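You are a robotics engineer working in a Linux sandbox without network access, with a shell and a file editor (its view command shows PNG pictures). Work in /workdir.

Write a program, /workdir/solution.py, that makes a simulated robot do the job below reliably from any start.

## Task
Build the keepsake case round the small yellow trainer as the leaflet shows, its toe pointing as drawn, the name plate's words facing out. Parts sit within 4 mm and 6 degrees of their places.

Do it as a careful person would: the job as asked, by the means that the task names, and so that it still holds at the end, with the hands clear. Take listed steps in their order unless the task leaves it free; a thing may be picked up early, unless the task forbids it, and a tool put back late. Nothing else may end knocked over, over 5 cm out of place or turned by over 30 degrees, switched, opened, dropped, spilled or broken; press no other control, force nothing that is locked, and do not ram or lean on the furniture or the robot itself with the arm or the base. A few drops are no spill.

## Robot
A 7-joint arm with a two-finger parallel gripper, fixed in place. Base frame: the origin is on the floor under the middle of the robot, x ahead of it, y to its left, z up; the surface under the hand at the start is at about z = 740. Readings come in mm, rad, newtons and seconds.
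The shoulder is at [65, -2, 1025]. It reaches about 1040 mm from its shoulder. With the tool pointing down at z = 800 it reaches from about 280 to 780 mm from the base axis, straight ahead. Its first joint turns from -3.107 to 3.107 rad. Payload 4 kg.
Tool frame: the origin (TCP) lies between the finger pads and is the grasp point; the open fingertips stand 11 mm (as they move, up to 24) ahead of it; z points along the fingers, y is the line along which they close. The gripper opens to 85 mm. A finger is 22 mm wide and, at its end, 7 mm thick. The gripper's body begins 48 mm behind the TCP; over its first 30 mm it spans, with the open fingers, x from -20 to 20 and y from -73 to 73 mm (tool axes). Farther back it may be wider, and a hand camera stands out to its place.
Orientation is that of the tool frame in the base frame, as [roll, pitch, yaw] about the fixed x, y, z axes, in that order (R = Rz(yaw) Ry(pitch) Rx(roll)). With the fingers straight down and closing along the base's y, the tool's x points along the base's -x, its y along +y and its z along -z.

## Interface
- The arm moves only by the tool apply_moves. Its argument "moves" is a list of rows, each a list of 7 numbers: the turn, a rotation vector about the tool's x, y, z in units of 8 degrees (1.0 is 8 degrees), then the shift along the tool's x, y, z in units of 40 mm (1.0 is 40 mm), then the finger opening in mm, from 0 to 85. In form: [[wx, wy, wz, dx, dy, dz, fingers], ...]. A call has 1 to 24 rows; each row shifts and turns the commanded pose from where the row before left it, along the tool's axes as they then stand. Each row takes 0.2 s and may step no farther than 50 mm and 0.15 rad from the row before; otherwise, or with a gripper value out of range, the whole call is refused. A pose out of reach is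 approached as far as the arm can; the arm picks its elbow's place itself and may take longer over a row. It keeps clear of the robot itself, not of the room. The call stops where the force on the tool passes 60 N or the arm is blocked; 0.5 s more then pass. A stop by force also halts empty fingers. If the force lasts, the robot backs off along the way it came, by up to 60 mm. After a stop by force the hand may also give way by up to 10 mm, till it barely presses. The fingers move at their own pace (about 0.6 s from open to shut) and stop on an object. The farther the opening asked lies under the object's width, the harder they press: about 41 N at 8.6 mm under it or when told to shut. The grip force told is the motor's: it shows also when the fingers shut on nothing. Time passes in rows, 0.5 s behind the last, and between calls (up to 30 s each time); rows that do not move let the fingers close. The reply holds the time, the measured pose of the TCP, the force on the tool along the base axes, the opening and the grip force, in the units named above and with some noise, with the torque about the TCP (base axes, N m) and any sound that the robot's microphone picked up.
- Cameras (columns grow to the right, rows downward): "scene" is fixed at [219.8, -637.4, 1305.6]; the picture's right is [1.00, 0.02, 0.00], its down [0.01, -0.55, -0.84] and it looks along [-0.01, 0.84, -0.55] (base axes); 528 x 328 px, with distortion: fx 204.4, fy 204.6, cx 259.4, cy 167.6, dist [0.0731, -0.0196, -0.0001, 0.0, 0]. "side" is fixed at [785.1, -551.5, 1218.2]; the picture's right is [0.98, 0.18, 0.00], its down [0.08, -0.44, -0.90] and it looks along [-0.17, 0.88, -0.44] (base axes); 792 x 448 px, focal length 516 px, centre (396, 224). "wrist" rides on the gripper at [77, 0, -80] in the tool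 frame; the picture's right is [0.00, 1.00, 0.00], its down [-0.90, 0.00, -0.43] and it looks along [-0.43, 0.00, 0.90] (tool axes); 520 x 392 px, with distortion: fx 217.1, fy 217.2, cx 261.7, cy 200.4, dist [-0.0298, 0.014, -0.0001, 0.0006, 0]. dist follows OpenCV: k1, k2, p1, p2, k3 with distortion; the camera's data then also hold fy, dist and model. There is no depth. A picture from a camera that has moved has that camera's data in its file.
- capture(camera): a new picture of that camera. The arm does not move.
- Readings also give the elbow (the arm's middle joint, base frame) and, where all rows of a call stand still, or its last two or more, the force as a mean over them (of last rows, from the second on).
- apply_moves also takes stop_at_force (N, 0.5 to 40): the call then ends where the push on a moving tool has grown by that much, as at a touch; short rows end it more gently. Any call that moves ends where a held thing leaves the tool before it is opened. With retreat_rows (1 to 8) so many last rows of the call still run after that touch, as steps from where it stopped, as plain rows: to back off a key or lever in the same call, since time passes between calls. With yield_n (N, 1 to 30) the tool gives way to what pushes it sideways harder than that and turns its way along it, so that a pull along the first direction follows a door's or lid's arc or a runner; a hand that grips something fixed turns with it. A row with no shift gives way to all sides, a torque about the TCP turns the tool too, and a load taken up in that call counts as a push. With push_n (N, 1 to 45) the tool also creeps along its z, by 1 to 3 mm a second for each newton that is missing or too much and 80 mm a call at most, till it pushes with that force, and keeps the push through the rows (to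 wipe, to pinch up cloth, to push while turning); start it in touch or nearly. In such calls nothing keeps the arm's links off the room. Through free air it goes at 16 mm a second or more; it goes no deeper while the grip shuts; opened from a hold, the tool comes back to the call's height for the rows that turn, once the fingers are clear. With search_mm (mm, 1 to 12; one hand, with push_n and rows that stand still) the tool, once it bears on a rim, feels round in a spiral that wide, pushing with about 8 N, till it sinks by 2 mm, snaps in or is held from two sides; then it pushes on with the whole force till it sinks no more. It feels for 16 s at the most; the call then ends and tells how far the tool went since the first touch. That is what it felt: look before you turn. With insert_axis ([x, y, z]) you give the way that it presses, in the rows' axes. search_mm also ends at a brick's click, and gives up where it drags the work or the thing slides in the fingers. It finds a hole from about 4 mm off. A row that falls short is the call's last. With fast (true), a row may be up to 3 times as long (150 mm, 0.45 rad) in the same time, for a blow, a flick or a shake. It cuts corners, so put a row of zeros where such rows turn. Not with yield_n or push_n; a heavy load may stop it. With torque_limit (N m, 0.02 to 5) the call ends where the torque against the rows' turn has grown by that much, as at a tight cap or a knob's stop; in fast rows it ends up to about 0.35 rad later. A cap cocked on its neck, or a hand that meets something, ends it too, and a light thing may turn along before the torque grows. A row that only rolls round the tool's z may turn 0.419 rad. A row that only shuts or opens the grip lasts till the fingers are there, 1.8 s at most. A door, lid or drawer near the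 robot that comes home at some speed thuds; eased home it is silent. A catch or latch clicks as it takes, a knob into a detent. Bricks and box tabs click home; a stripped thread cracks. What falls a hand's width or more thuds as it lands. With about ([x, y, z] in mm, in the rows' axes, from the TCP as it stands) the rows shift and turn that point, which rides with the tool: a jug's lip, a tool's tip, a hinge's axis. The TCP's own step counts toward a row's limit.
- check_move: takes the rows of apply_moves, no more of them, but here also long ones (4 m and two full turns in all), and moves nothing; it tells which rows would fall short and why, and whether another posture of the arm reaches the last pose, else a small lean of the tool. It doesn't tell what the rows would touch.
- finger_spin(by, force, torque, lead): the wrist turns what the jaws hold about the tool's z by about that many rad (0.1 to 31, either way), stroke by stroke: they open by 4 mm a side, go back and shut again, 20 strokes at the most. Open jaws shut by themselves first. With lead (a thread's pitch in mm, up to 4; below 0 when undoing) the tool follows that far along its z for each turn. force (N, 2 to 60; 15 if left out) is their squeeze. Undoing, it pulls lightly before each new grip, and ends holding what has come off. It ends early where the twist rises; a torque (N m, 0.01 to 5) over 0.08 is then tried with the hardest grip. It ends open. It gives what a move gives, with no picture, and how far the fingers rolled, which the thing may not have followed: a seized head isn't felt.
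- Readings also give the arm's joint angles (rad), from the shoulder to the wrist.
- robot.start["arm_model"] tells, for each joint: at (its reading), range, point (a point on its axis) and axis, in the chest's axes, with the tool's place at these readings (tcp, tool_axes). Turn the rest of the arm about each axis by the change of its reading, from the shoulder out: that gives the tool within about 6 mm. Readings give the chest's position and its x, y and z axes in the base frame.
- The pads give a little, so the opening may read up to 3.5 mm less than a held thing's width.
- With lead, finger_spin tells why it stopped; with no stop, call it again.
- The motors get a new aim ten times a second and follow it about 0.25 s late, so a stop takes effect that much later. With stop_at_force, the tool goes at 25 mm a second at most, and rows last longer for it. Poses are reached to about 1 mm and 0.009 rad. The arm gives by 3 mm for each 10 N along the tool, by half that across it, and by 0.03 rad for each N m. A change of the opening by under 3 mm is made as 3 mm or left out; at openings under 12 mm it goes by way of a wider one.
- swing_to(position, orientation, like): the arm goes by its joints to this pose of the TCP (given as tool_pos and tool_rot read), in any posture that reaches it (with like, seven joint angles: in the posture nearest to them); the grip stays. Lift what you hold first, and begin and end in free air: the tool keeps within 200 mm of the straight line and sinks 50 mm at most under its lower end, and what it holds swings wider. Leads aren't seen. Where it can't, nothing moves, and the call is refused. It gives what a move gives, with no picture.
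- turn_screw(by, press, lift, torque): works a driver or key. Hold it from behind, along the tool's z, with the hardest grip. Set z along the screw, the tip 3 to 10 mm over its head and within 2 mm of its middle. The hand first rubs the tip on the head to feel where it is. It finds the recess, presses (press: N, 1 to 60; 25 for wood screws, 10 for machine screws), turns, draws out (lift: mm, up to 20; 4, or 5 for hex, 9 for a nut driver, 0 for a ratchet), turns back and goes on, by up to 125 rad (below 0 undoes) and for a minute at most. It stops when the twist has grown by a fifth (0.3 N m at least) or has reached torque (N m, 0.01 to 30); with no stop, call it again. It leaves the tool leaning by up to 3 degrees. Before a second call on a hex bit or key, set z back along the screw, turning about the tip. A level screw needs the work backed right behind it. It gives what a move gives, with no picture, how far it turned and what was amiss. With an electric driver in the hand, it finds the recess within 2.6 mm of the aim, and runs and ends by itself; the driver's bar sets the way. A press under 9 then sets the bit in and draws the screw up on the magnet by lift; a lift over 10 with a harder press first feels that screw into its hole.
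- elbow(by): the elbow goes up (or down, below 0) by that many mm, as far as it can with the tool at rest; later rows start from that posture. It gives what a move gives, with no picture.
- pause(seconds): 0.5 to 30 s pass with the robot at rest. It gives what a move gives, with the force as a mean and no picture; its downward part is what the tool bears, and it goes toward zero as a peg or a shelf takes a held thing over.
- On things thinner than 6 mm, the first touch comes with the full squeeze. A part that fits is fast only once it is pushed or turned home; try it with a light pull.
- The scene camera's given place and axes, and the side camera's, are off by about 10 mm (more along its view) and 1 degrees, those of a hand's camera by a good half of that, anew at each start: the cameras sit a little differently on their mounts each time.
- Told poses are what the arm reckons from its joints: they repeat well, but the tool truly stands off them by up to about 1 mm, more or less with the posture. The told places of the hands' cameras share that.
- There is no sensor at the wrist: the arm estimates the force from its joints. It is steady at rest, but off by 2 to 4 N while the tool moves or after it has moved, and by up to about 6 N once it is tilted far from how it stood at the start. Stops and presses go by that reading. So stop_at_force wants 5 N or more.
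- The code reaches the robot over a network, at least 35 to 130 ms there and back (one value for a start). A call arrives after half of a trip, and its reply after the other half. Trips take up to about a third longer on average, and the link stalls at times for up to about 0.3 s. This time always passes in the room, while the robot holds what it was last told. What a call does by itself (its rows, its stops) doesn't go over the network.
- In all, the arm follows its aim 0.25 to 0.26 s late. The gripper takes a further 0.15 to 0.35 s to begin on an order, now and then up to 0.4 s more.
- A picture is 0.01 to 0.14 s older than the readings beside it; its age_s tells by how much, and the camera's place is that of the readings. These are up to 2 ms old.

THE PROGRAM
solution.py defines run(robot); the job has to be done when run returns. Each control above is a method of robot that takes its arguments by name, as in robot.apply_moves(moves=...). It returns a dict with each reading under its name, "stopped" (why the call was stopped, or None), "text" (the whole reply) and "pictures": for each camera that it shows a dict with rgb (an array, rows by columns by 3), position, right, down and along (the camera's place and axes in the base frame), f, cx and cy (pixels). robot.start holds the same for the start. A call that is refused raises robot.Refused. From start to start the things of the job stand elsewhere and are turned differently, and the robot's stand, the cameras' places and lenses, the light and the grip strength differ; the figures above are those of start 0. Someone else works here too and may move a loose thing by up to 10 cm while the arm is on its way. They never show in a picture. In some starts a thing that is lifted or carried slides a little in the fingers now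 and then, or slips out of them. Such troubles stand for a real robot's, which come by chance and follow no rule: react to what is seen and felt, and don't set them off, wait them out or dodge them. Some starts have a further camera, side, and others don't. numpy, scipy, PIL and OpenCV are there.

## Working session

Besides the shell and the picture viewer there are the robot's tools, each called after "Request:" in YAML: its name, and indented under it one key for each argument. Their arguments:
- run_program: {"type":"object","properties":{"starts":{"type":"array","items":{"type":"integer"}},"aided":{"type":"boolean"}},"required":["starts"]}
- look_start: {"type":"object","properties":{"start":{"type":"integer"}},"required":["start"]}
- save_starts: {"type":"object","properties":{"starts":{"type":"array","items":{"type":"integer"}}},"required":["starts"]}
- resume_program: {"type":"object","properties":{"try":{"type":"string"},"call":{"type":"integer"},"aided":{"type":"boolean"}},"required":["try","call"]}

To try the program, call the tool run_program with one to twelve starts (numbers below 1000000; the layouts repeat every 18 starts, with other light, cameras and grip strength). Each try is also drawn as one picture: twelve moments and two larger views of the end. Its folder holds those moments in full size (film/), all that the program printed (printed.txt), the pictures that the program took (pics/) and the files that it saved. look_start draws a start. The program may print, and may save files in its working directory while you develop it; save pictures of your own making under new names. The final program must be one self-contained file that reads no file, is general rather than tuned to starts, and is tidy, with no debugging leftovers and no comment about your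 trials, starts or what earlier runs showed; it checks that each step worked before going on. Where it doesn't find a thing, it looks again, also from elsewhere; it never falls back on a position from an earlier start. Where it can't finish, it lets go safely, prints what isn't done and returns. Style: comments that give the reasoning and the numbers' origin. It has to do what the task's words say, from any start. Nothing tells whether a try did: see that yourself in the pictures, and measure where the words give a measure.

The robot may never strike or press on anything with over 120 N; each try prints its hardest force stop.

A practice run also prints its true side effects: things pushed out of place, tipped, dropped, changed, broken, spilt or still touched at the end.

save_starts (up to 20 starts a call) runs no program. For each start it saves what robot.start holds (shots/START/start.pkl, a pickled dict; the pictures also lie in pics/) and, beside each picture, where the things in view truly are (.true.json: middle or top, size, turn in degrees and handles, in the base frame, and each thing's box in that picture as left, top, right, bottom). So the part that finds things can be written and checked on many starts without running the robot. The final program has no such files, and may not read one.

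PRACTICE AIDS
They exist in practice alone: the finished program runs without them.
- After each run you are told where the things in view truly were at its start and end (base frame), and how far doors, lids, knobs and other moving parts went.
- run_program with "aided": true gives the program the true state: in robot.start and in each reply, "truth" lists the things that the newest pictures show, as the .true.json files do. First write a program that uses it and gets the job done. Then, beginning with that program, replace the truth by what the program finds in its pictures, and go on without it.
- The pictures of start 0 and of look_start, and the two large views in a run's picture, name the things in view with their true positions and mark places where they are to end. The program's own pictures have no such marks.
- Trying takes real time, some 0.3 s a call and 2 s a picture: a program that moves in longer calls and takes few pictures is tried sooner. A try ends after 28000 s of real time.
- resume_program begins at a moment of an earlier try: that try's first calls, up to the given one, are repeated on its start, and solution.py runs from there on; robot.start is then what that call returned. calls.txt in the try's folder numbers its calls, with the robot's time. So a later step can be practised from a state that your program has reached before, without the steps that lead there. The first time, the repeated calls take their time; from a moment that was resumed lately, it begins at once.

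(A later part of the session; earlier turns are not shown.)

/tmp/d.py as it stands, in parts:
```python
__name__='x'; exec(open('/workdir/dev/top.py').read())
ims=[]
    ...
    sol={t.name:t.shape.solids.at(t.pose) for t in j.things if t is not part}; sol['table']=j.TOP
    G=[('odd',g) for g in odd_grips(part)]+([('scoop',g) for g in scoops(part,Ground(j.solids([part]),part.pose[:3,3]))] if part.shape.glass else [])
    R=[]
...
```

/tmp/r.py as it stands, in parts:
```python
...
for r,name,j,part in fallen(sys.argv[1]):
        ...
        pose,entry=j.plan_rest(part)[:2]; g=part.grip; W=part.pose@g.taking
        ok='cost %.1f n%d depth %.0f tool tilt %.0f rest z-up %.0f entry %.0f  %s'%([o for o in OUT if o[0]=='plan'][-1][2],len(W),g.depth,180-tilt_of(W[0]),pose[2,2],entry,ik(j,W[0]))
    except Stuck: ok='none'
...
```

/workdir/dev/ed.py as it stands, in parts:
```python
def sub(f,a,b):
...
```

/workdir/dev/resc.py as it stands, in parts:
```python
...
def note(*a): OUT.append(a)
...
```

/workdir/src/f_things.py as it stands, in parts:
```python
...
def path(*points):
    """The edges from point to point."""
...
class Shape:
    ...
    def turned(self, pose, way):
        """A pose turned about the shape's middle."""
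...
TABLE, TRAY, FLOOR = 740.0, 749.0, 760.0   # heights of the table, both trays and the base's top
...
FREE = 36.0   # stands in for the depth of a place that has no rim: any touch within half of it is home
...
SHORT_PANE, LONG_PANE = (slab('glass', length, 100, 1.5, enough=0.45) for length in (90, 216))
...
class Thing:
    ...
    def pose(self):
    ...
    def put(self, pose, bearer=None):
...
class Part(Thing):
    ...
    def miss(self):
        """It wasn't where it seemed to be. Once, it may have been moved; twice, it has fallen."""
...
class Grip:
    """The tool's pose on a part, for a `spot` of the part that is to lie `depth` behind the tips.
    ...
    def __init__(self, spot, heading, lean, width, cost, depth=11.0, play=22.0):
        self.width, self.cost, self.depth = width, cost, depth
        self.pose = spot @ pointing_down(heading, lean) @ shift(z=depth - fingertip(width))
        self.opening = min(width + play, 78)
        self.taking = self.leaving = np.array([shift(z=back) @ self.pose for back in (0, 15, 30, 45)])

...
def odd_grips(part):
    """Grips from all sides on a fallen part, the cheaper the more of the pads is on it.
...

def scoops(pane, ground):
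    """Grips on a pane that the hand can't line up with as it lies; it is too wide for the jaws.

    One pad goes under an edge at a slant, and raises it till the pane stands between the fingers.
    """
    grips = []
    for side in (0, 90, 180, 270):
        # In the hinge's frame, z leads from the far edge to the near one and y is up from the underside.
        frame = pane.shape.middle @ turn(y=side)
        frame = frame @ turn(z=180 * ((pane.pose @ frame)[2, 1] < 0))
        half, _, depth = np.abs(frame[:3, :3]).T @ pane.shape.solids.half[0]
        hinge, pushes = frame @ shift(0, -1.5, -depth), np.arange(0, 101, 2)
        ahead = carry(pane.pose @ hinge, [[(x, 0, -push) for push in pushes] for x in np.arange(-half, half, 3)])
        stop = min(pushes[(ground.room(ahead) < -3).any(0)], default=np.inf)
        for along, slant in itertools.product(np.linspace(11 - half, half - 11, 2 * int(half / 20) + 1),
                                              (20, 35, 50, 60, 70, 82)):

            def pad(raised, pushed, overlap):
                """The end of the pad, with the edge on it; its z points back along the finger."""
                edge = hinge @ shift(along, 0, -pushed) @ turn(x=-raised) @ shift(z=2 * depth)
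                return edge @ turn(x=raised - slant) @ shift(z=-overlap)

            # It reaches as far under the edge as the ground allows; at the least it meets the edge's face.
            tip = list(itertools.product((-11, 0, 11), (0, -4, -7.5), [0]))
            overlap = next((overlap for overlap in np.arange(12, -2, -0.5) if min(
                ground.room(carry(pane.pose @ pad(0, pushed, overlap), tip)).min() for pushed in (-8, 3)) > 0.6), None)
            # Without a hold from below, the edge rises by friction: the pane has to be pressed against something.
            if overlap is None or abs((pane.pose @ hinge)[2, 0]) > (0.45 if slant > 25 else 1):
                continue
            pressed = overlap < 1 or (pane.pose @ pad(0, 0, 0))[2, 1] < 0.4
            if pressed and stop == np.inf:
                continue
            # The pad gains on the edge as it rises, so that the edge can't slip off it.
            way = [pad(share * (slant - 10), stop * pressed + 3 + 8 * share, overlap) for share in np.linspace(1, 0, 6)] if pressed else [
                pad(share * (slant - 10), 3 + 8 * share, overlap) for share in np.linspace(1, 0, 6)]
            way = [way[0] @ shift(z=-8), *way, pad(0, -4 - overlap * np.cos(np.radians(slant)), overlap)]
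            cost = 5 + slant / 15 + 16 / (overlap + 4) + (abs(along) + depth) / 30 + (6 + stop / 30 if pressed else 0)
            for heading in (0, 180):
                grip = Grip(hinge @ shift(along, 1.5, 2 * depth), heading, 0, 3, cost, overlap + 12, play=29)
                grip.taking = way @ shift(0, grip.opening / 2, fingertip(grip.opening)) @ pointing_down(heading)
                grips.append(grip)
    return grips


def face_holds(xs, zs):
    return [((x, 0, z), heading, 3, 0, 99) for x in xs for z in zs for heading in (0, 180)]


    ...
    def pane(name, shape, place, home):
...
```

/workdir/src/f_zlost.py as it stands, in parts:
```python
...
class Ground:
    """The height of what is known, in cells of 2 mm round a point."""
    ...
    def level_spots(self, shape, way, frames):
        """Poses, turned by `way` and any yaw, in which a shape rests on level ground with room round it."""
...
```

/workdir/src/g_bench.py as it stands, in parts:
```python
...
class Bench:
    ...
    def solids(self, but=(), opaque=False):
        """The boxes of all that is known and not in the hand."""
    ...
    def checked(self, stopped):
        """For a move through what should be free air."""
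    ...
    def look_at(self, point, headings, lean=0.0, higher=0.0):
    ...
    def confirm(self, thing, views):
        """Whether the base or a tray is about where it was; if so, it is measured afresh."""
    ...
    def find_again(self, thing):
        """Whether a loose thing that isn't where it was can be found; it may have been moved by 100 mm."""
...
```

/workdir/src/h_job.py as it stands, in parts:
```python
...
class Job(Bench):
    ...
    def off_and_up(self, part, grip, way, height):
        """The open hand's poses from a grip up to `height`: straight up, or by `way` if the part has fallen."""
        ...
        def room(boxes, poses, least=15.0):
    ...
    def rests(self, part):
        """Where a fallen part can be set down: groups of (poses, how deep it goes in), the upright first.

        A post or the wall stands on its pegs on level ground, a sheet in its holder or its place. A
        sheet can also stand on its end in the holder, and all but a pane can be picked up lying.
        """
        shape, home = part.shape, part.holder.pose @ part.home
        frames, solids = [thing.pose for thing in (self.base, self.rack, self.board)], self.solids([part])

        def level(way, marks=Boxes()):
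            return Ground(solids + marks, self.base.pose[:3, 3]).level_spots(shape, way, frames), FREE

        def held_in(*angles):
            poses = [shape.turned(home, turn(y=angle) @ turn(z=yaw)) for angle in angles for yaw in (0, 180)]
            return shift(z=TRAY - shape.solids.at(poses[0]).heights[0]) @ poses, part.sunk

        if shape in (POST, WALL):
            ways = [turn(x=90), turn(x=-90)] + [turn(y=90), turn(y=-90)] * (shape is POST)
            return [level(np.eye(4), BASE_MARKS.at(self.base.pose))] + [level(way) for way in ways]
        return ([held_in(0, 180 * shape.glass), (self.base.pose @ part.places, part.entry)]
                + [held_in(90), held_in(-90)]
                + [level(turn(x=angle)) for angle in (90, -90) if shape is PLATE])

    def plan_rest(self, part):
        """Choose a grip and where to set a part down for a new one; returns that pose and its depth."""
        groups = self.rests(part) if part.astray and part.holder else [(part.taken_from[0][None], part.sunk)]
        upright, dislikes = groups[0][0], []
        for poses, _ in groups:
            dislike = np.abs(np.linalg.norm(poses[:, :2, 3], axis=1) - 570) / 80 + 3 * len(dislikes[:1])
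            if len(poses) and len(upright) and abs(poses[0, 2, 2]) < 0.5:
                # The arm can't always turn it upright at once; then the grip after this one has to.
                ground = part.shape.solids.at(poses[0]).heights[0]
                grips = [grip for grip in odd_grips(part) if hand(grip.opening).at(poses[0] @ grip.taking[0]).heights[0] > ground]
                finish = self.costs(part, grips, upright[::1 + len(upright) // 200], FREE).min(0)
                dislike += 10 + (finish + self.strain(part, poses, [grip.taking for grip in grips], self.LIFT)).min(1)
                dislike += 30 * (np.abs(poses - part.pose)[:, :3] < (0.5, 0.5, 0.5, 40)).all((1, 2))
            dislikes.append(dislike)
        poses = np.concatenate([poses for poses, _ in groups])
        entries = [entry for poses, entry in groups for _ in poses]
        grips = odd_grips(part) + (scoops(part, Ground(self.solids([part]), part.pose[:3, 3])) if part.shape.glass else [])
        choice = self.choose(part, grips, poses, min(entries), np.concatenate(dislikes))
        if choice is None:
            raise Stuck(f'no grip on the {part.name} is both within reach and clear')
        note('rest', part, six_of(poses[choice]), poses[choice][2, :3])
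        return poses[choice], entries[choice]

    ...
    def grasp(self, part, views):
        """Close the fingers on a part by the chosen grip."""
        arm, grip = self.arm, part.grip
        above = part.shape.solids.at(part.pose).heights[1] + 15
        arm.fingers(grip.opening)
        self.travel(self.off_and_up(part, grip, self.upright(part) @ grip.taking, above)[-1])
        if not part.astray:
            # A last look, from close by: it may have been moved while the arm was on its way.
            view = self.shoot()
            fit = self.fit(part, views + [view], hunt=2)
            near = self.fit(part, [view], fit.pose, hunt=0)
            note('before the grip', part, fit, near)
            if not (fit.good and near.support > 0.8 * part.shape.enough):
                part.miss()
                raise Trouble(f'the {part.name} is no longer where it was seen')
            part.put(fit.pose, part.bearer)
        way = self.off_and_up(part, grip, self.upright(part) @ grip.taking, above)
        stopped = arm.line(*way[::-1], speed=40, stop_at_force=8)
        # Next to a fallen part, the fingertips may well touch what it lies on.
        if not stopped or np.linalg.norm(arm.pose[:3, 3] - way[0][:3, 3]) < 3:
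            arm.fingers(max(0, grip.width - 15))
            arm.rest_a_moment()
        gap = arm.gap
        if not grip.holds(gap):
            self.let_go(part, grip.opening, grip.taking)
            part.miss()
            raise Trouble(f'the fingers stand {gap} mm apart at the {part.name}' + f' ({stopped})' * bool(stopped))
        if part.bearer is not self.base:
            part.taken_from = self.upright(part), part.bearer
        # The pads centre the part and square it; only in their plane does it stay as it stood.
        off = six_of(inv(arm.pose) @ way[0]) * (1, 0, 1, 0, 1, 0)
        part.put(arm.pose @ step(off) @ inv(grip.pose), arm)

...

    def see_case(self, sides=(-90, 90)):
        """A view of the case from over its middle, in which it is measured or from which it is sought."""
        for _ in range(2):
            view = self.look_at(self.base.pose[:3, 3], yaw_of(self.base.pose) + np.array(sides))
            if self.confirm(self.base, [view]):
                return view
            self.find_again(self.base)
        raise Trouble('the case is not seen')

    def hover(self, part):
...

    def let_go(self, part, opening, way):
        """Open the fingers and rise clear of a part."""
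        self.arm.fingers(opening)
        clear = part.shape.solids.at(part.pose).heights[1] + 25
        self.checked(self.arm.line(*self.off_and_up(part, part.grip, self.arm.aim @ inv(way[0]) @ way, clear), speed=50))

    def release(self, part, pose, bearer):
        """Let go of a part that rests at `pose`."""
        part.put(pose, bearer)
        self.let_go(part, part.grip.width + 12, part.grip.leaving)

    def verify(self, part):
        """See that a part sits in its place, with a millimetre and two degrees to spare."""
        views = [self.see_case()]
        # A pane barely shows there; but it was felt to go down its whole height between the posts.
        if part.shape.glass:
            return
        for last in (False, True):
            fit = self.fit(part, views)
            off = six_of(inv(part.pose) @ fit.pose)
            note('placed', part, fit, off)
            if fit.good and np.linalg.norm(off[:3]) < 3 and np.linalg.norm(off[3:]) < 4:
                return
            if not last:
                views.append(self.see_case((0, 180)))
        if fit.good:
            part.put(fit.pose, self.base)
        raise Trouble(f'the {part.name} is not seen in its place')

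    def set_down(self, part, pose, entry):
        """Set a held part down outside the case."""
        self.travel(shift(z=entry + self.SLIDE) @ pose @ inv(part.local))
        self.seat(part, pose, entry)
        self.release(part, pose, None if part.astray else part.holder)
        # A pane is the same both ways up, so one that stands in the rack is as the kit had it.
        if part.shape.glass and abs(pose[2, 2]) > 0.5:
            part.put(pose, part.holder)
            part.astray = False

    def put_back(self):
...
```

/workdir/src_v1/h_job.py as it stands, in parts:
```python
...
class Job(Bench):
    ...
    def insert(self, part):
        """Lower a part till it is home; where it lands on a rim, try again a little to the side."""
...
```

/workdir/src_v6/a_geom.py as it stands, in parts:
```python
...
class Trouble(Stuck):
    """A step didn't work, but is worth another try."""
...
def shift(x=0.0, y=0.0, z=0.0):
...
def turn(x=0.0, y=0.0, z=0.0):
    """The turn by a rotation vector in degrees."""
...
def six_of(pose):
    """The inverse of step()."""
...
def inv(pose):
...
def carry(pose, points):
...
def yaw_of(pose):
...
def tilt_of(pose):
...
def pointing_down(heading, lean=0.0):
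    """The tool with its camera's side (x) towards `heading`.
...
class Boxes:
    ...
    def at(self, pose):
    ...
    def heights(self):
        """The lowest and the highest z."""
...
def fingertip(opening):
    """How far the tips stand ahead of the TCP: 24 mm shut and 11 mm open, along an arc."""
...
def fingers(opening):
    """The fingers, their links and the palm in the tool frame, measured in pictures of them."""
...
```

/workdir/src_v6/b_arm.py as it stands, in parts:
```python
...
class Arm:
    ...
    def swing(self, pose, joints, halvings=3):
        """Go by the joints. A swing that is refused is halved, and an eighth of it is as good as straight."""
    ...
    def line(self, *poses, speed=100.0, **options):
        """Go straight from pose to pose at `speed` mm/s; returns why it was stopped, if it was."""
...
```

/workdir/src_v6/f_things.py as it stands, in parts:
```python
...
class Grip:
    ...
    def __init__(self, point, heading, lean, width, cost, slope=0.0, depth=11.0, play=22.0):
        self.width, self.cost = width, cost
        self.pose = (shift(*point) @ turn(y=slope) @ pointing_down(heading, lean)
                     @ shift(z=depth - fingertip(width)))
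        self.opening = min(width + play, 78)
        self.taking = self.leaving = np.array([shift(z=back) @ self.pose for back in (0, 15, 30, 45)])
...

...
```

```bash
cd /workdir; cat > /tmp/e.py <<'E'
import sys,re; sys.path.insert(0,'/workdir/dev')
from ed import sub
s=open('/workdir/src/f_things.py').read()
a=s.index('def scoops(pane, ground)'); b=s.index('def face_holds')
s=s[:a]+'''def scoops(pane, ground):
    """Grips on a pane that the hand can't line up with as it lies; it is too wide for the jaws.

    One pad goes under an edge at a slant, and raises it till the pane stands between the fingers.
    """
    for side in (0, 90, 180, 270):
        # In the hinge's frame, z leads from the far edge to the near one and y is up from the underside.
        frame = pane.shape.middle @ turn(y=side)
        frame = frame @ turn(z=180 * ((pane.pose @ frame)[2, 1] < 0))
        half, _, depth = np.abs(frame[:3, :3]).T @ pane.shape.solids.half[0]
        hinge, pushes = frame @ shift(0, -1.5, -depth), np.arange(0, 101, 2)
        ahead = carry(pane.pose @ hinge, [[(x, 0, -push) for push in pushes] for x in np.arange(-half, half, 3)])
        stop = min(pushes[(ground.room(ahead) < -3).any(0)], default=np.inf)
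        # About a hinge that slopes by much, a pane doesn't swing.
        slants = (20, 35, 50, 60, 70, 82) if abs((pane.pose @ hinge)[2, 0]) < 0.45 else (20,)
        for along, slant, lean in itertools.product(np.linspace(11 - half, half - 11, 2 * int(half / 20) + 1),
                                                    slants, (-20, 0, 20)):
            yield from scoop(pane, ground, hinge @ shift(along), 2 * depth, stop, slant, lean, abs(along) / 30)


def scoop(pane, ground, hinge, span, stop, slant, lean, cost):
    """One such grip, for either side of the camera, if it can work; the pane slides for `stop` if pushed."""

    def pad(raised, pushed, overlap):
        """The end of the pad, with the edge on it; its z points back along the finger."""
        edge = hinge @ shift(z=-pushed) @ turn(x=-raised) @ shift(z=span)
        return edge @ turn(x=raised - slant) @ shift(z=-overlap) @ turn(y=lean)

    # It reaches as far under the edge as the ground allows; on a flat pane it only meets the edge's face.
    tip = list(itertools.product((-11, 0, 11), (0, -4, -7.5), [0]))
    overlap = next((overlap for overlap in np.arange(12, -2.1, -0.5) if all(
        ground.room(carry(pane.pose @ pad(0, pushed, overlap), tip)).min() > 0.6 for pushed in (-8, 3))), None)
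    if overlap is None:
        return
    # On a steep pad the edge rises by friction alone, and only if the pane is pressed against something.
    pressed = overlap < 1 or (pane.pose @ pad(0, 0, 0))[2, 1] < 0.4
    push = stop if pressed else 0
    if push == np.inf:
        return
    # The pad gains on the edge as it rises, so that the edge can't slip off it.
    way = [pad(share * (slant - 10), push + 3 + 8 * share, overlap) for share in np.linspace(1, 0, 6)]
    way = [shift(*-8 * (way[0] @ turn(y=-lean))[:3, 2]) @ way[0], *way,
           pad(0, -4 - overlap * np.cos(np.radians(slant)), overlap)]
    cost += 5 + slant / 15 + abs(lean) / 10 + 16 / (overlap + 4) + span / 60 + 6 * pressed + push / 30
    for heading in (0, 180):
        grip = Grip(hinge @ shift(0, 1.5, span - overlap - 12) @ turn(y=lean), heading, 0, 3, cost, depth=0, play=29)
        grip.taking = way @ shift(0, grip.opening / 2, fingertip(grip.opening)) @ pointing_down(heading)
        yield grip


'''+s[b:]
open('/workdir/src/f_things.py','w').write(s)
sub('f_things.py','self.width, self.cost, self.depth = width, cost, depth','self.width, self.cost = width, cost')
sub('h_job.py','''        grips = odd_grips(part) + (scoops(part, Ground(self.solids([part]), part.pose[:3, 3])) if part.shape.glass else [])
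''','''        grips = list(odd_grips(part))
        if part.shape.glass and part is not self.held:
            grips += scoops(part, Ground(self.solids([part]), part.pose[:3, 3]))
''')
sub('h_job.py','''            poses = [shape.turned(home, turn(y=angle) @ turn(z=yaw)) for angle in angles for yaw in (0, 180)]
            return shift(z=TRAY - shape.solids.at(poses[0]).heights[0]) @ poses, part.sunk
''','''            poses = [shape.turned(home, turn(y=angle) @ turn(z=yaw)) for angle in angles for yaw in (0, 180)]
            return np.array([shift(z=TRAY - shape.solids.at(pose).heights[0]) @ pose for pose in poses]), part.sunk
''')
sub('h_job.py','''        return ([held_in(0, 180 * shape.glass), (self.base.pose @ part.places, part.entry)]
                + [held_in(90), held_in(-90)]
''','''        # Stood on a corner, 10 degrees short of its balance, it drops upright between the rails.
        tilt = np.degrees(np.arctan2(*shape.solids.half[0, ::2])) - 10
        return ([held_in(*[up + share * tilt for share in (0, -0.5, 0.5, -1, 1) for up in (0, 180)[:1 + shape.glass]]),
                 (self.base.pose @ part.places, part.entry)]
                + [held_in(90), held_in(-90)] * (shape is not LONG_PANE)
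''')
sub('h_job.py','''            dislike = np.abs(np.linalg.norm(poses[:, :2, 3], axis=1) - 570) / 80 + 3 * len(dislikes[:1])
''','''            dislike = np.abs(np.linalg.norm(poses[:, :2, 3], axis=1) - 570) / 80 + 3 * len(dislikes[:1])
            dislike += 8 * (1 - np.abs(poses[:, 2, :3]).max(1)) ** 0.5
''')
sub('h_job.py','if part.shape.glass and abs(pose[2, 2]) > 0.5:','if part.shape.glass and abs(pose[2, 2]) > 0.999:')
E
python3 /tmp/e.py; sed -i 's/ depth %.0f tool/ tool/; s/,len(W),g.depth,/,len(W),/; s/z-up %.0f/z-up %.1f/' /tmp/r.py; sed -i 's/in scoops(part,Ground(j.solids(\[part\]),part.pose\[:3,3\]))/in scoops(part,Ground(j.solids([part]),part.pose[:3,3]))/' /tmp/d.py; python3 /tmp/r.py pane;  python3 /tmp/d.py "start76|020_start10 right" 5
```

```text
020_start1 right pane slope 6 cost 38.6 n8 tool tilt 24 rest z-up 0.0 entry 18  [ 1.3  0.1  1.4 -1.6] 2s
020_start10 right pane slope 0 cost 36.9 n8 tool tilt 8 rest z-up -0.8 entry 18  [ 1.2 -0.   1.2  1.5] 1s
020_start10 long pane slope 15 cost 23.1 n8 tool tilt 44 rest z-up -0.6 entry 18  [ 2.   1.3  0.8 -0.3] 2s
020_start11 right pane slope 11 cost 19.1 n8 tool tilt 37 rest z-up 1.0 entry 18  [ 1.4  0.7  1.1 -0.2] 2s
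020_start11 long pane slope 78 none 2s
020_start13 left pane slope 20 cost 7.3 n4 tool tilt 70 rest z-up -1.0 entry 18  [ 1.8 -1.4  1.3  1.4] 2s
020_start13 right pane slope 31 cost 17.0 n8 tool tilt 73 rest z-up -0.8 entry 18  [ 1.9 -1.  -1.2 -0.9] 2s
020_start13 long pane slope 67 cost 2.6 n4 tool tilt 31 rest z-up -1.0 entry 18  [ 2.1  1.9 -0.2 -0.7] 2s
020_start20 left pane slope 90 cost 6.5 n4 tool tilt 30 rest z-up -0.8 entry 18  [ 1.2 -0.3  1.5 -0.6] 2s
020_start6 left pane slope 13 cost 28.2 n8 tool tilt 48 rest z-up 0.8 entry 18  [ 1.4 -1.   1.1 -0. ] 3s
020_start6 long pane slope 9 cost 25.6 n8 tool tilt 32 rest z-up 0.6 entry 18  [1.9 0.3 0.3 1.4] 2s
024_start76 long pane slope 58 cost 25.9 n8 tool tilt 34 rest z-up 1.0 entry 18  [ 0.7  0.6  1.2 -0.7] 2s
023_start60 left pane slope 5 cost 37.0 n8 tool tilt 17 rest z-up 0.8 entry 18  [1.7 0.4 0.8 1. ] 3s
020_start10 right pane 640 10
   gap 0.9 scoop table@6 up 0.9 table strain 0.3 reach 119 roll 92 bend 88 tilt 8 cost 27 [-35.  -0. -11.]
   gap 0.9 scoop table@6 up 0.9 table strain 0.3 reach 120 roll 90 bend 88 tilt 8 cost 27 [-35.  -0. -31.]
   gap 0.9 scoop table@6 up 0.9 table strain 0.3 reach 120 roll 88 bend 88 tilt 8 cost 26 [-35.   0. -50.]
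   gap 0.9 scoop table@6 up 0.9 table strain 0.3 reach 120 roll -92 bend 88 tilt 8 cost 26 [-35.  -0. -50.]
   gap 0.9 scoop table@6 up 0.9 table strain 0.3 reach 119 roll 86 bend 88 tilt 8 cost 27 [-35.   0. -70.]
024_start76 long pane 720 49
   gap 7.3 scoop back wall@7 up 7.3 back wall strain 5.5 reach 4 roll 145 bend 101 tilt 43 cost 22 [-58.   0. -24.]
   gap 7.3 scoop back wall@7 up 7.3 back wall strain 3.5 reach 4 roll -35 bend 101 tilt 43 cost 22 [-58.   0. -24.]
   gap 6.8 scoop back wall@7 up 6.8 back wall strain 1.5 reach 20 roll -35 bend 92 tilt 43 cost 22 [-39.   0. -24.]
   gap 6.8 scoop back wall@7 up 6.8 back wall strain 3.5 reach 20 roll 145 bend 92 tilt 43 cost 22 [-39.   0. -24.]
   gap 5.9 scoop back wall@7 up 5.9 back wall strain 2.1 reach 17 roll -30 bend 92 tilt 34 cost 22 [-78.   0. -24.]
```

```bash
cd /workdir; cat > /tmp/e.py <<'E'
import sys,re; sys.path.insert(0,'/workdir/dev')
from ed import sub
sub('f_things.py','''        grip = Grip(hinge @ shift(0, 1.5, span - overlap - 12) @ turn(y=lean), heading, 0, 3, cost, depth=0, play=29)
''','''        # It is taken to be as deep in the hand as it can get; by how much it isn't is felt later.
        grip = Grip(hinge @ shift(0, 1.5, span - overlap - 20) @ turn(y=lean), heading, 0, 3, cost, depth=0, play=29)
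''')
sub('h_job.py','''        stopped = arm.line(*way[::-1], speed=40, stop_at_force=8)
''','''        stopped = arm.line(*way[::-1], speed=40, stop_at_force=12 if part.shape.glass and part.astray else 8)
''')
sub('h_job.py','''            self.let_go(part, grip.opening, grip.taking)
            part.miss()
''','''            arm.fingers(grip.opening)
            reached = np.argmin([np.linalg.norm((pose - arm.pose)[:3, 3]) for pose in way])
            self.checked(arm.line(*way[reached + 1:], speed=50))
            part.miss()
''')
sub('h_job.py','''    def let_go(self, part, opening, way):
        """Open the fingers and rise clear of a part."""
        self.arm.fingers(opening)
        clear = part.shape.solids.at(part.pose).heights[1] + 25
        self.checked(self.arm.line(*self.off_and_up(part, part.grip, self.arm.aim @ inv(way[0]) @ way, clear), speed=50))

    def release(self, part, pose, bearer):
        """Let go of a part that rests at `pose`."""
        part.put(pose, bearer)
        self.let_go(part, part.grip.width + 12, part.grip.leaving)
''','''    def release(self, part, pose, bearer):
        """Let go of a part that rests at `pose`, and rise clear of it."""
        arm, grip = self.arm, part.grip
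        part.put(pose, bearer)
        arm.fingers(grip.width + 12)
        way, clear = arm.aim @ inv(grip.pose) @ grip.leaving, part.shape.solids.at(pose).heights[1] + 25
        self.checked(arm.line(*self.off_and_up(part, grip, way, clear), speed=50))
''')
sub('h_job.py','''    def see_case(self, sides=(-90, 90)):
        """A view of the case from over its middle, in which it is measured or from which it is sought."""
        for _ in range(2):
            view = self.look_at(self.base.pose[:3, 3], yaw_of(self.base.pose) + np.array(sides))
            if self.confirm(self.base, [view]):
                return view
            self.find_again(self.base)
        raise Trouble('the case is not seen')
''','''    def see(self, thing, sides=(-90, 90)):
        """A view of the base or a tray from over its middle, in which it is measured."""
        for _ in range(2):
            view = self.look_at(thing.pose[:3, 3], yaw_of(thing.pose) + np.array(sides))
            if self.confirm(thing, [view]):
                return view
            self.find_again(thing)
        raise Trouble(f'the {thing.name} is not seen')
''')
s=open('/workdir/src/h_job.py').read()
s=s.replace('self.see_case()','self.see(self.base)').replace('self.see_case((0, 180))','self.see(self.base, (0, 180))')
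open('/workdir/src/h_job.py','w').write(s)
sub('h_job.py','''    def set_down(self, part, pose, entry):
        """Set a held part down outside the case."""
''','''    def set_down(self, part, pose, entry, holder):
        """Set a held part down for a new grip. A holder is measured first, as it may have been pushed."""
        if holder:
            local = inv(holder.pose) @ pose
            self.see(holder)
            pose = holder.pose @ local
''')
sub('h_job.py','''        self.release(part, pose, None if part.astray else part.holder)
        # A pane is the same both ways up, so one that stands in the rack is as the kit had it.
        if part.shape.glass and abs(pose[2, 2]) > 0.999:
            part.put(pose, part.holder)
            part.astray = False
''','''        self.release(part, pose, holder)
        # A pane is the same both ways up, so one that stands level in the rack is as the kit had it.
        if part.shape.glass and holder is self.rack and abs(pose[2, 2]) > 0.999:
            part.astray = False
''')
sub('h_job.py','''.level_spots(shape, way, frames), FREE
''','''.level_spots(shape, way, frames), FREE, None
''')
sub('h_job.py','''for pose in poses]), part.sunk
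''','''for pose in poses]), part.sunk, part.holder
''')
sub('h_job.py','(self.base.pose @ part.places, part.entry)]\n                + [held','(self.base.pose @ part.places, part.entry, self.base)]\n                + [held')
sub('h_job.py','groups of (poses, how deep it goes in), the upright first.','groups of (poses, how deep it goes in, into what), the upright first.')
sub('h_job.py','''returns that pose and its depth."""
        groups = self.rests(part) if part.astray and part.holder else [(part.taken_from[0][None], part.sunk)]
''','''returns the latter, as for set_down()."""
        groups = self.rests(part) if part.astray and part.holder else [(part.taken_from[0][None], part.sunk, part.holder)]
''')
sub('h_job.py','for poses, _ in groups:\n','for poses, *_ in groups:\n')
sub('h_job.py','''        poses = np.concatenate([poses for poses, _ in groups])
        entries = [entry for poses, entry in groups for _ in poses]
''','''        rests = [(pose, entry, holder) for poses, entry, holder in groups for pose in poses]
        poses, entries = np.array([rest[0] for rest in rests]), [rest[1] for rest in rests]
''')
sub('h_job.py','return poses[choice], entries[choice]','return rests[choice]')
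sub('h_job.py',"note('rest', part, six_of(poses[choice]), poses[choice][2, :3])","note('rest', part, six_of(poses[choice]), poses[choice][2, :3], len(part.grip.taking), 'tilt', 180 - tilt_of(part.pose @ part.grip.taking[0]), part.grip.cost)")
E
python3 /tmp/e.py; python3 /tmp/r.py "start76|start60"; grep -n "part.bearer is self.base\|bearer is not self.base\|bearer is thing\|part.bearer" src/*.py | cut -c1-170
```

```text
024_start76 long pane slope 58 cost 25.9 n8 tool tilt 34 rest z-up 1.0 entry 18  [ 0.7  0.6  1.2 -0.7] 2s
023_start60 left pane slope 5 cost 36.4 n8 tool tilt 17 rest z-up 0.8 entry 18  [1.7 0.4 0.8 1. ] 3s
src/g_bench.py:19:        return next((part for part in self.parts if part.bearer is self.arm), None)
src/g_bench.py:181:        if thing is self.base and self.parts[-1].bearer is thing:
src/g_bench.py:232:            shown.append(np.mean([self.fit(part, views).support for part in self.parts if part.bearer is tray]))
src/h_job.py:138:                 for part in self.parts if part.bearer is not self.base]
src/h_job.py:145:        solids = self.solids([self.base] + [part for part in self.parts if part.bearer is self.base])
src/h_job.py:157:            if part.holder and part.bearer is part.holder:
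src/h_job.py:160:            if part.bearer is None:
src/h_job.py:164:            if part.bearer is None or self.confirm(part.bearer, views):
src/h_job.py:170:                    part.put(fit.pose, part.bearer)
src/h_job.py:172:                        part.put(part.pose @ turn(z=180), part.bearer)
src/h_job.py:177:            if not self.find_again(part.bearer or part):
src/h_job.py:211:            part.put(fit.pose, part.bearer)
src/h_job.py:225:        if part.bearer is not self.base:
src/h_job.py:226:            part.taken_from = self.upright(part), part.bearer
src/h_job.py:449:            if shaken and trainer.bearer is self.base and self.parts[-1].bearer is not self.base:
```

```bash
cd /workdir; wc -l src/*.py; cat src/a_geom.py src/b_arm.py
```

```text
   165 src/a_geom.py
   162 src/b_arm.py
    70 src/c_see.py
    80 src/d_search.py
   134 src/e_fit.py
   342 src/f_things.py
   249 src/f_zlost.py
   323 src/g_bench.py
   477 src/h_job.py
  2002 total
"""Build the keepsake case round the trainer, in the leaflet's order.

Units are mm and degrees; a pose is a 4x4 matrix in the robot's base frame.
"""
import copy
import functools
import itertools

import cv2
import numpy as np
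from scipy.ndimage import maximum_filter, minimum_filter
from scipy.spatial.transform import Rotation


class Stuck(Exception):
    """The job can't go on; the text says what was seen or felt."""


class Trouble(Stuck):
    """A step didn't work, but is worth another try."""


# --------------------------------------------------------------------------- poses

def shift(x=0.0, y=0.0, z=0.0):
    pose = np.eye(4)
    pose[:3, 3] = x, y, z
    return pose


def turn(x=0.0, y=0.0, z=0.0):
    """The turn by a rotation vector in degrees."""
    pose = np.eye(4)
    pose[:3, :3] = cv2.Rodrigues(np.radians([x, y, z]))[0]
    return pose


def step(six):
    """A shift (mm) followed by a turn (degrees)."""
    return shift(*six[:3]) @ turn(*six[3:])


def six_of(pose):
    """The inverse of step()."""
    return np.r_[pose[:3, 3], Rotation.from_matrix(pose[:3, :3]).as_rotvec(degrees=True)]


def inv(pose):
    return np.linalg.inv(pose)


def carry(pose, points):
    return np.asarray(points, float) @ pose[:3, :3].T + pose[:3, 3]


def spread_over(poses, points):
    """The points carried by each of many poses."""
    return points @ poses[:, :3, :3].transpose(0, 2, 1) + poses[:, None, :3, 3]


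def yaw_of(pose):
    return np.degrees(np.arctan2(pose[1, 0], pose[0, 0]))


def tilt_of(pose):
    return np.degrees(np.arccos(np.clip(pose[2, 2], -1, 1)))


def wrap(angle):
    return (angle + 180.0) % 360.0 - 180.0


def pointing_down(heading, lean=0.0):
    """The tool with its camera's side (x) towards `heading`.

    A lean above 0 tips the fingers away from that side and lowers the camera.
    """
    return turn(z=heading) @ turn(x=180) @ turn(y=-lean)


# --------------------------------------------------------------------------- boxes

class Boxes:
    """Solids as boxes: middles (n, 3), axes (n, 3, 3, in columns) and half sizes (n, 3)."""

    def __init__(self, middle=(), axes=(), half=()):
        self.middle = np.reshape(middle, (-1, 3))
        self.axes = np.reshape(axes, (-1, 3, 3))
        self.half = np.reshape(half, (-1, 3))

    @staticmethod
    def of(*spans):
        """Boxes from (x0, x1, y0, y1, z0, z1)."""
        ends = np.array(spans, float).reshape(-1, 3, 2)
        return Boxes(ends.mean(2), [np.eye(3)] * len(ends), np.ptp(ends, axis=2) / 2)

    def at(self, pose):
        return Boxes(carry(pose, self.middle), pose[:3, :3] @ self.axes, self.half)

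    def __add__(self, other):
        return Boxes(np.r_[self.middle, other.middle], np.r_[self.axes, other.axes],
                     np.r_[self.half, other.half])

    @property
    def heights(self):
        """The lowest and the highest z."""
        reach = (np.abs(self.axes[:, 2]) * self.half).sum(1)
        return (self.middle[:, 2] - reach).min(), (self.middle[:, 2] + reach).max()

    def gap(self, other, far=60.0):
        """The least gap to other boxes, up to `far`, by separating axes (never too wide)."""
        apart = other.middle[None] - self.middle[:, None]
        sizes = np.linalg.norm(self.half, axis=1)[:, None] + np.linalg.norm(other.half, axis=1)
        i, j = np.nonzero(np.linalg.norm(apart, axis=2) < sizes + far)
        if not len(i):
            return far
        a, b = self.axes[i].transpose(0, 2, 1), other.axes[j].transpose(0, 2, 1)
        ways = np.concatenate([a, b, np.cross(a[:, :, None], b[:, None]).reshape(-1, 9, 3)], 1)
        length = np.linalg.norm(ways, axis=2)
        gaps = (np.abs(np.einsum('nwk,nk->nw', ways, apart[i, j]))
                - np.einsum('nwa,na->nw', np.abs(ways @ self.axes[i]), self.half[i])
                - np.einsum('nwa,na->nw', np.abs(ways @ other.axes[j]), other.half[j]))
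        gaps = np.where(length > 1e-3, gaps / np.maximum(length, 1e-3), -np.inf)
        return min(far, gaps.max(1).min())

    def contain(self, points):
        return (np.abs((points - self.middle[:, None]) @ self.axes) < self.half[:, None]).all(2).any(0)

    def depth(self, eye, rays, slack=0.0):
        """After how many of their lengths the rays from `eye` meet a box that is shrunk by `slack`."""
        start = np.einsum('bk,bka->ba', eye - self.middle, self.axes)[:, None]
        way = rays @ self.axes
        way = np.where(np.abs(way) < 1e-9, 1e-9, way)
        half = np.maximum(self.half - slack, 0.2)[:, None]
        one, two = (-half - start) / way, (half - start) / way
        enter, leave = np.minimum(one, two).max(2), np.maximum(one, two).min(2)
        return np.where((enter < leave) & (leave > 0), enter, np.inf).min(0, initial=np.inf)

    def hide(self, eye, points, slack=0.7):
        """Which points lie behind a box, seen from `eye`."""
        return self.depth(eye, points - eye, slack) < 1


def fingertip(opening):
    """How far the tips stand ahead of the TCP: 24 mm shut and 11 mm open, along an arc."""
    return 24.0 - 13.0 * (opening / 85.0) ** 2


def fingers(opening):
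    """The fingers, their links and the palm in the tool frame, measured in pictures of them."""
    tip, pad = fingertip(opening), opening / 2
    wide = max(62.0, pad + 31)
    spans = [(-20, 20, -wide, wide, -100, -48)]
    for side in (-1, 1):
        spans += [(-11, 11, side * pad, side * (pad + 7.5), tip - 20, tip),
                  (-11, 11, side * pad, side * (pad + 14), tip - 38, tip - 20),
                  (-20, 20, side * (pad + 3), side * (pad + 31), -62, tip - 38)]
    return Boxes.of(*spans)


def hand(opening):
    """The fingers with what is behind them: the wrist, its plug and the camera."""
    return fingers(opening) + Boxes.of((-42, 42, -42, 42, -350, -95), (-53, -28, -18, 18, -120, -80),
                                       (35, 98, -24, 24, -160, -80))


# --------------------------------------------------------------------------- the arm

class Arm:
    """Moves the tool, and keeps the commanded pose (`aim`) that rows are relative to."""

    # The wrist joint lies 309.5 mm behind the TCP. The arm holds it 265 (folded) to 735 mm
    # (stretched) from the shoulder. The last joint ends at 3.05 rad; beyond 2.45 the arm starts
    # to swing its elbow.
    WRIST, FOLD, STRETCH, ROLL = 309.5, 272.0, 728.0, 2.45
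    UPPER_ARM, FOREARM = 420.8, 314.3

    def __init__(self, robot):
        self.robot = robot
        self.reading = robot.start
        self.aim = self.pose
        self.opening = 85.0
        model = robot.start['arm_model']
        chest = np.array(robot.start['chest axes']).T
        self.rest = np.array(model['at'])
        self.points = np.array(model['point']) @ chest.T + robot.start['chest position']
        self.axes = np.array(model['axis']) @ chest.T
        self.axes /= np.linalg.norm(self.axes, axis=1)[:, None]
        self.rest_pose = self.pose
        self.rest_pose[:3, 3] = chest @ model['tcp'] + robot.start['chest position']
        self.shoulder = np.r_[self.points[0, :2], self.points[1, 2]]

    @property
    def pose(self):
        pose = shift(*self.reading['tool_pos'])
        pose[:3, :3] = Rotation.from_euler('xyz', self.reading['tool_rot']).as_matrix()
        return pose

    @property
    def gap(self):
        return self.reading['finger_gap']

    @property
    def force(self):
        return np.array(self.reading['wrist_force'])

    # ---- reach

    def bearing(self, point):
        return np.degrees(np.arctan2(point[1] - self.shoulder[1], point[0] - self.shoulder[0]))

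    def wrist(self, poses):
        """From the shoulder to the wrist joint, for one pose or an array of them."""
        return poses[..., :3, 3] - self.WRIST * poses[..., :3, 2] - self.shoulder

    def spare_reach(self, poses):
        """How far the wrist could still go towards the shoulder or away from it."""
        distance = np.linalg.norm(self.wrist(poses), axis=-1)
        return np.minimum(self.STRETCH - distance, distance - self.FOLD)

    def roll(self, poses):
        """About where the last joint stands (degrees) with the elbow upright."""
        wrist = self.wrist(poses)
        return wrap(np.degrees(np.arctan2(poses[..., 0, 1], -poses[..., 1, 1])
                               - np.arctan2(wrist[..., 1], wrist[..., 0])))

    def bend(self, poses):
        """The angle between the forearm and the tool with the elbow upright; the joint ends at 117."""
        wrist = self.wrist(poses)
        distance, level = np.linalg.norm(wrist, axis=-1), np.linalg.norm(wrist[..., :2], axis=-1)
        cosine = (distance ** 2 + self.FOREARM ** 2 - self.UPPER_ARM ** 2) / (2 * distance * self.FOREARM)
        slope = np.arctan2(wrist[..., 2], level) - np.arccos(np.clip(cosine, -1, 1))
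        outward = (wrist[..., :2] * poses[..., :2, 2]).sum(-1) / level
        return np.degrees(np.arccos(np.clip(np.cos(slope) * outward + np.sin(slope) * poses[..., 2, 2], -1, 1)))

    def strain(self, poses, rise):
        """A cost for working at poses and up to `rise` above them; infinite beyond the limits."""
        spare = np.minimum(self.spare_reach(poses), self.spare_reach(shift(z=rise) @ poses))
        roll = np.abs(self.roll(poses))
        cost = np.maximum(0, 30 - spare) / 8 + np.maximum(0, roll - 125) / 12 + roll / 300
        # Swinging the elbow relieves the last joint, but not when the arm is nearly straight.
        beyond = (spare < 0) | (roll > 168) | (roll > 155) & (spare < 40)
        return np.where(beyond | (self.bend(shift(z=rise + 100) @ poses) > 112), np.inf, cost)

    def forward(self, joints):
        """The tool's pose at these joint angles, and its Jacobian (in m and rad)."""
        moved, points, axes = np.eye(4), [], []
        for point, axis, angle in zip(self.points, self.axes, joints - self.rest):
            points.append(carry(moved, point))
            axes.append(moved[:3, :3] @ axis)
            moved = moved @ shift(*point) @ turn(*np.degrees(axis * angle)) @ shift(*-point)
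        pose = moved @ self.rest_pose
        return pose, np.hstack([np.cross(axes, pose[:3, 3] - np.array(points)) / 1000, axes]).T

    def posture(self, pose):
        """Joint angles for a pose, the elbow swung aside only as far as the last joint needs."""
        roll, free, best = np.radians(self.roll(pose)), [0, 1, 3, 4, 5, 6], None
        joints = np.array([np.radians(self.bearing(self.wrist(pose) + self.shoulder)), 0.7, 0, 1.3, 0, 1.15, roll])
        for swivel in (0.0, 0.3, 0.6, 0.9):
            joints[2] = -swivel * np.sign(roll)
            for _ in range(40):
                now, jacobian = self.forward(joints)
                miss = np.r_[(pose[:3, 3] - now[:3, 3]) / 1000,
                             cv2.Rodrigues(pose[:3, :3] @ now[:3, :3].T)[0].ravel()]
                if np.abs(miss).max() < 1e-3:
                    break
                jacobian = jacobian[:, free]
                change = jacobian.T @ np.linalg.solve(jacobian @ jacobian.T + 1e-4 * np.eye(6), miss)
                joints[free] += change * min(1.0, 0.3 / np.abs(change).max())
                joints[3] = max(joints[3], 0.1)
                # A wrist that is twisted far round does better bent the other way.
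                if abs(joints[4]) > 1.2 and abs(joints[4]) + abs(joints[6]) > 3.6:
                    joints[4:] = joints[4:] * (1, -1, 1) - np.pi * np.sign(joints[4:]) * (1, 0, 1)
            if best is None or np.abs(miss).max() < 5e-3 and abs(joints[6]) < abs(best[6]):
                best = joints.copy()
            if abs(best[6]) < self.ROLL:
                break
        return best

    # ---- moves

    def swing(self, pose, joints, halvings=3):
        """Go by the joints. A swing that is refused is halved, and an eighth of it is as good as straight."""
        try:
            self.reading = self.robot.swing_to(
                position=pose[:3, 3].tolist(), like=joints.tolist(),
                orientation=Rotation.from_matrix(pose[:3, :3]).as_euler('xyz').tolist())
        except self.robot.Refused as why:
            note('refused', halvings, joints, self.reading['joint angles'], why)
            if not halvings:
                return self.line(pose)
            halfway = (joints + self.reading['joint angles']) / 2
            return (self.swing(self.forward(halfway)[0], halfway, halvings - 1)
                    or self.swing(pose, joints, halvings - 1))
        self.aim = self.pose if self.reading['stopped'] else pose
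        return self.reading['stopped']

    def line(self, *poses, speed=100.0, **options):
        """Go straight from pose to pose at `speed` mm/s; returns why it was stopped, if it was."""
        rows, aims = [], [self.aim]
        for pose in poses:
            whole = six_of(inv(aims[-1]) @ pose)
            # A row lasts 0.2 s. Turns count as if at an arm of 170 mm, which is 3 mm a degree.
            length = max(np.linalg.norm(whole[:3]), 3 * np.linalg.norm(whole[3:]))
            count, start = max(1, int(np.ceil(length / (0.2 * speed)))), aims[-1]
            for k in range(1, count + 1):
                aims.append(start @ step(whole * k / count))
                row = six_of(inv(aims[-2]) @ aims[-1])
                rows.append([*(row[3:] / 8).tolist(), *(row[:3] / 40).tolist(), self.opening])
        for first in range(0, len(rows), 24):
            self.reading = self.robot.apply_moves(moves=rows[first:first + 24], **options)
            if self.reading['stopped']:
                # After a stop the robot aims at the point of the way that the tool has come to.
                way = [start @ step(share * six_of(inv(start) @ end))
                       for start, end in zip(aims, aims[1:]) for share in np.arange(0, 1, 0.05)]
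                self.aim = min(way, key=lambda aim, at=self.pose: np.linalg.norm(aim[:3, 3] - at[:3, 3]))
                return self.reading['stopped']
        self.aim = aims[-1]
        return None

    def fingers(self, opening):
        self.opening = float(opening)
        self.reading = self.robot.apply_moves(moves=[[0, 0, 0, 0, 0, 0, self.opening]])

    def rest_a_moment(self):
        self.reading = self.robot.pause(seconds=0.5)
```

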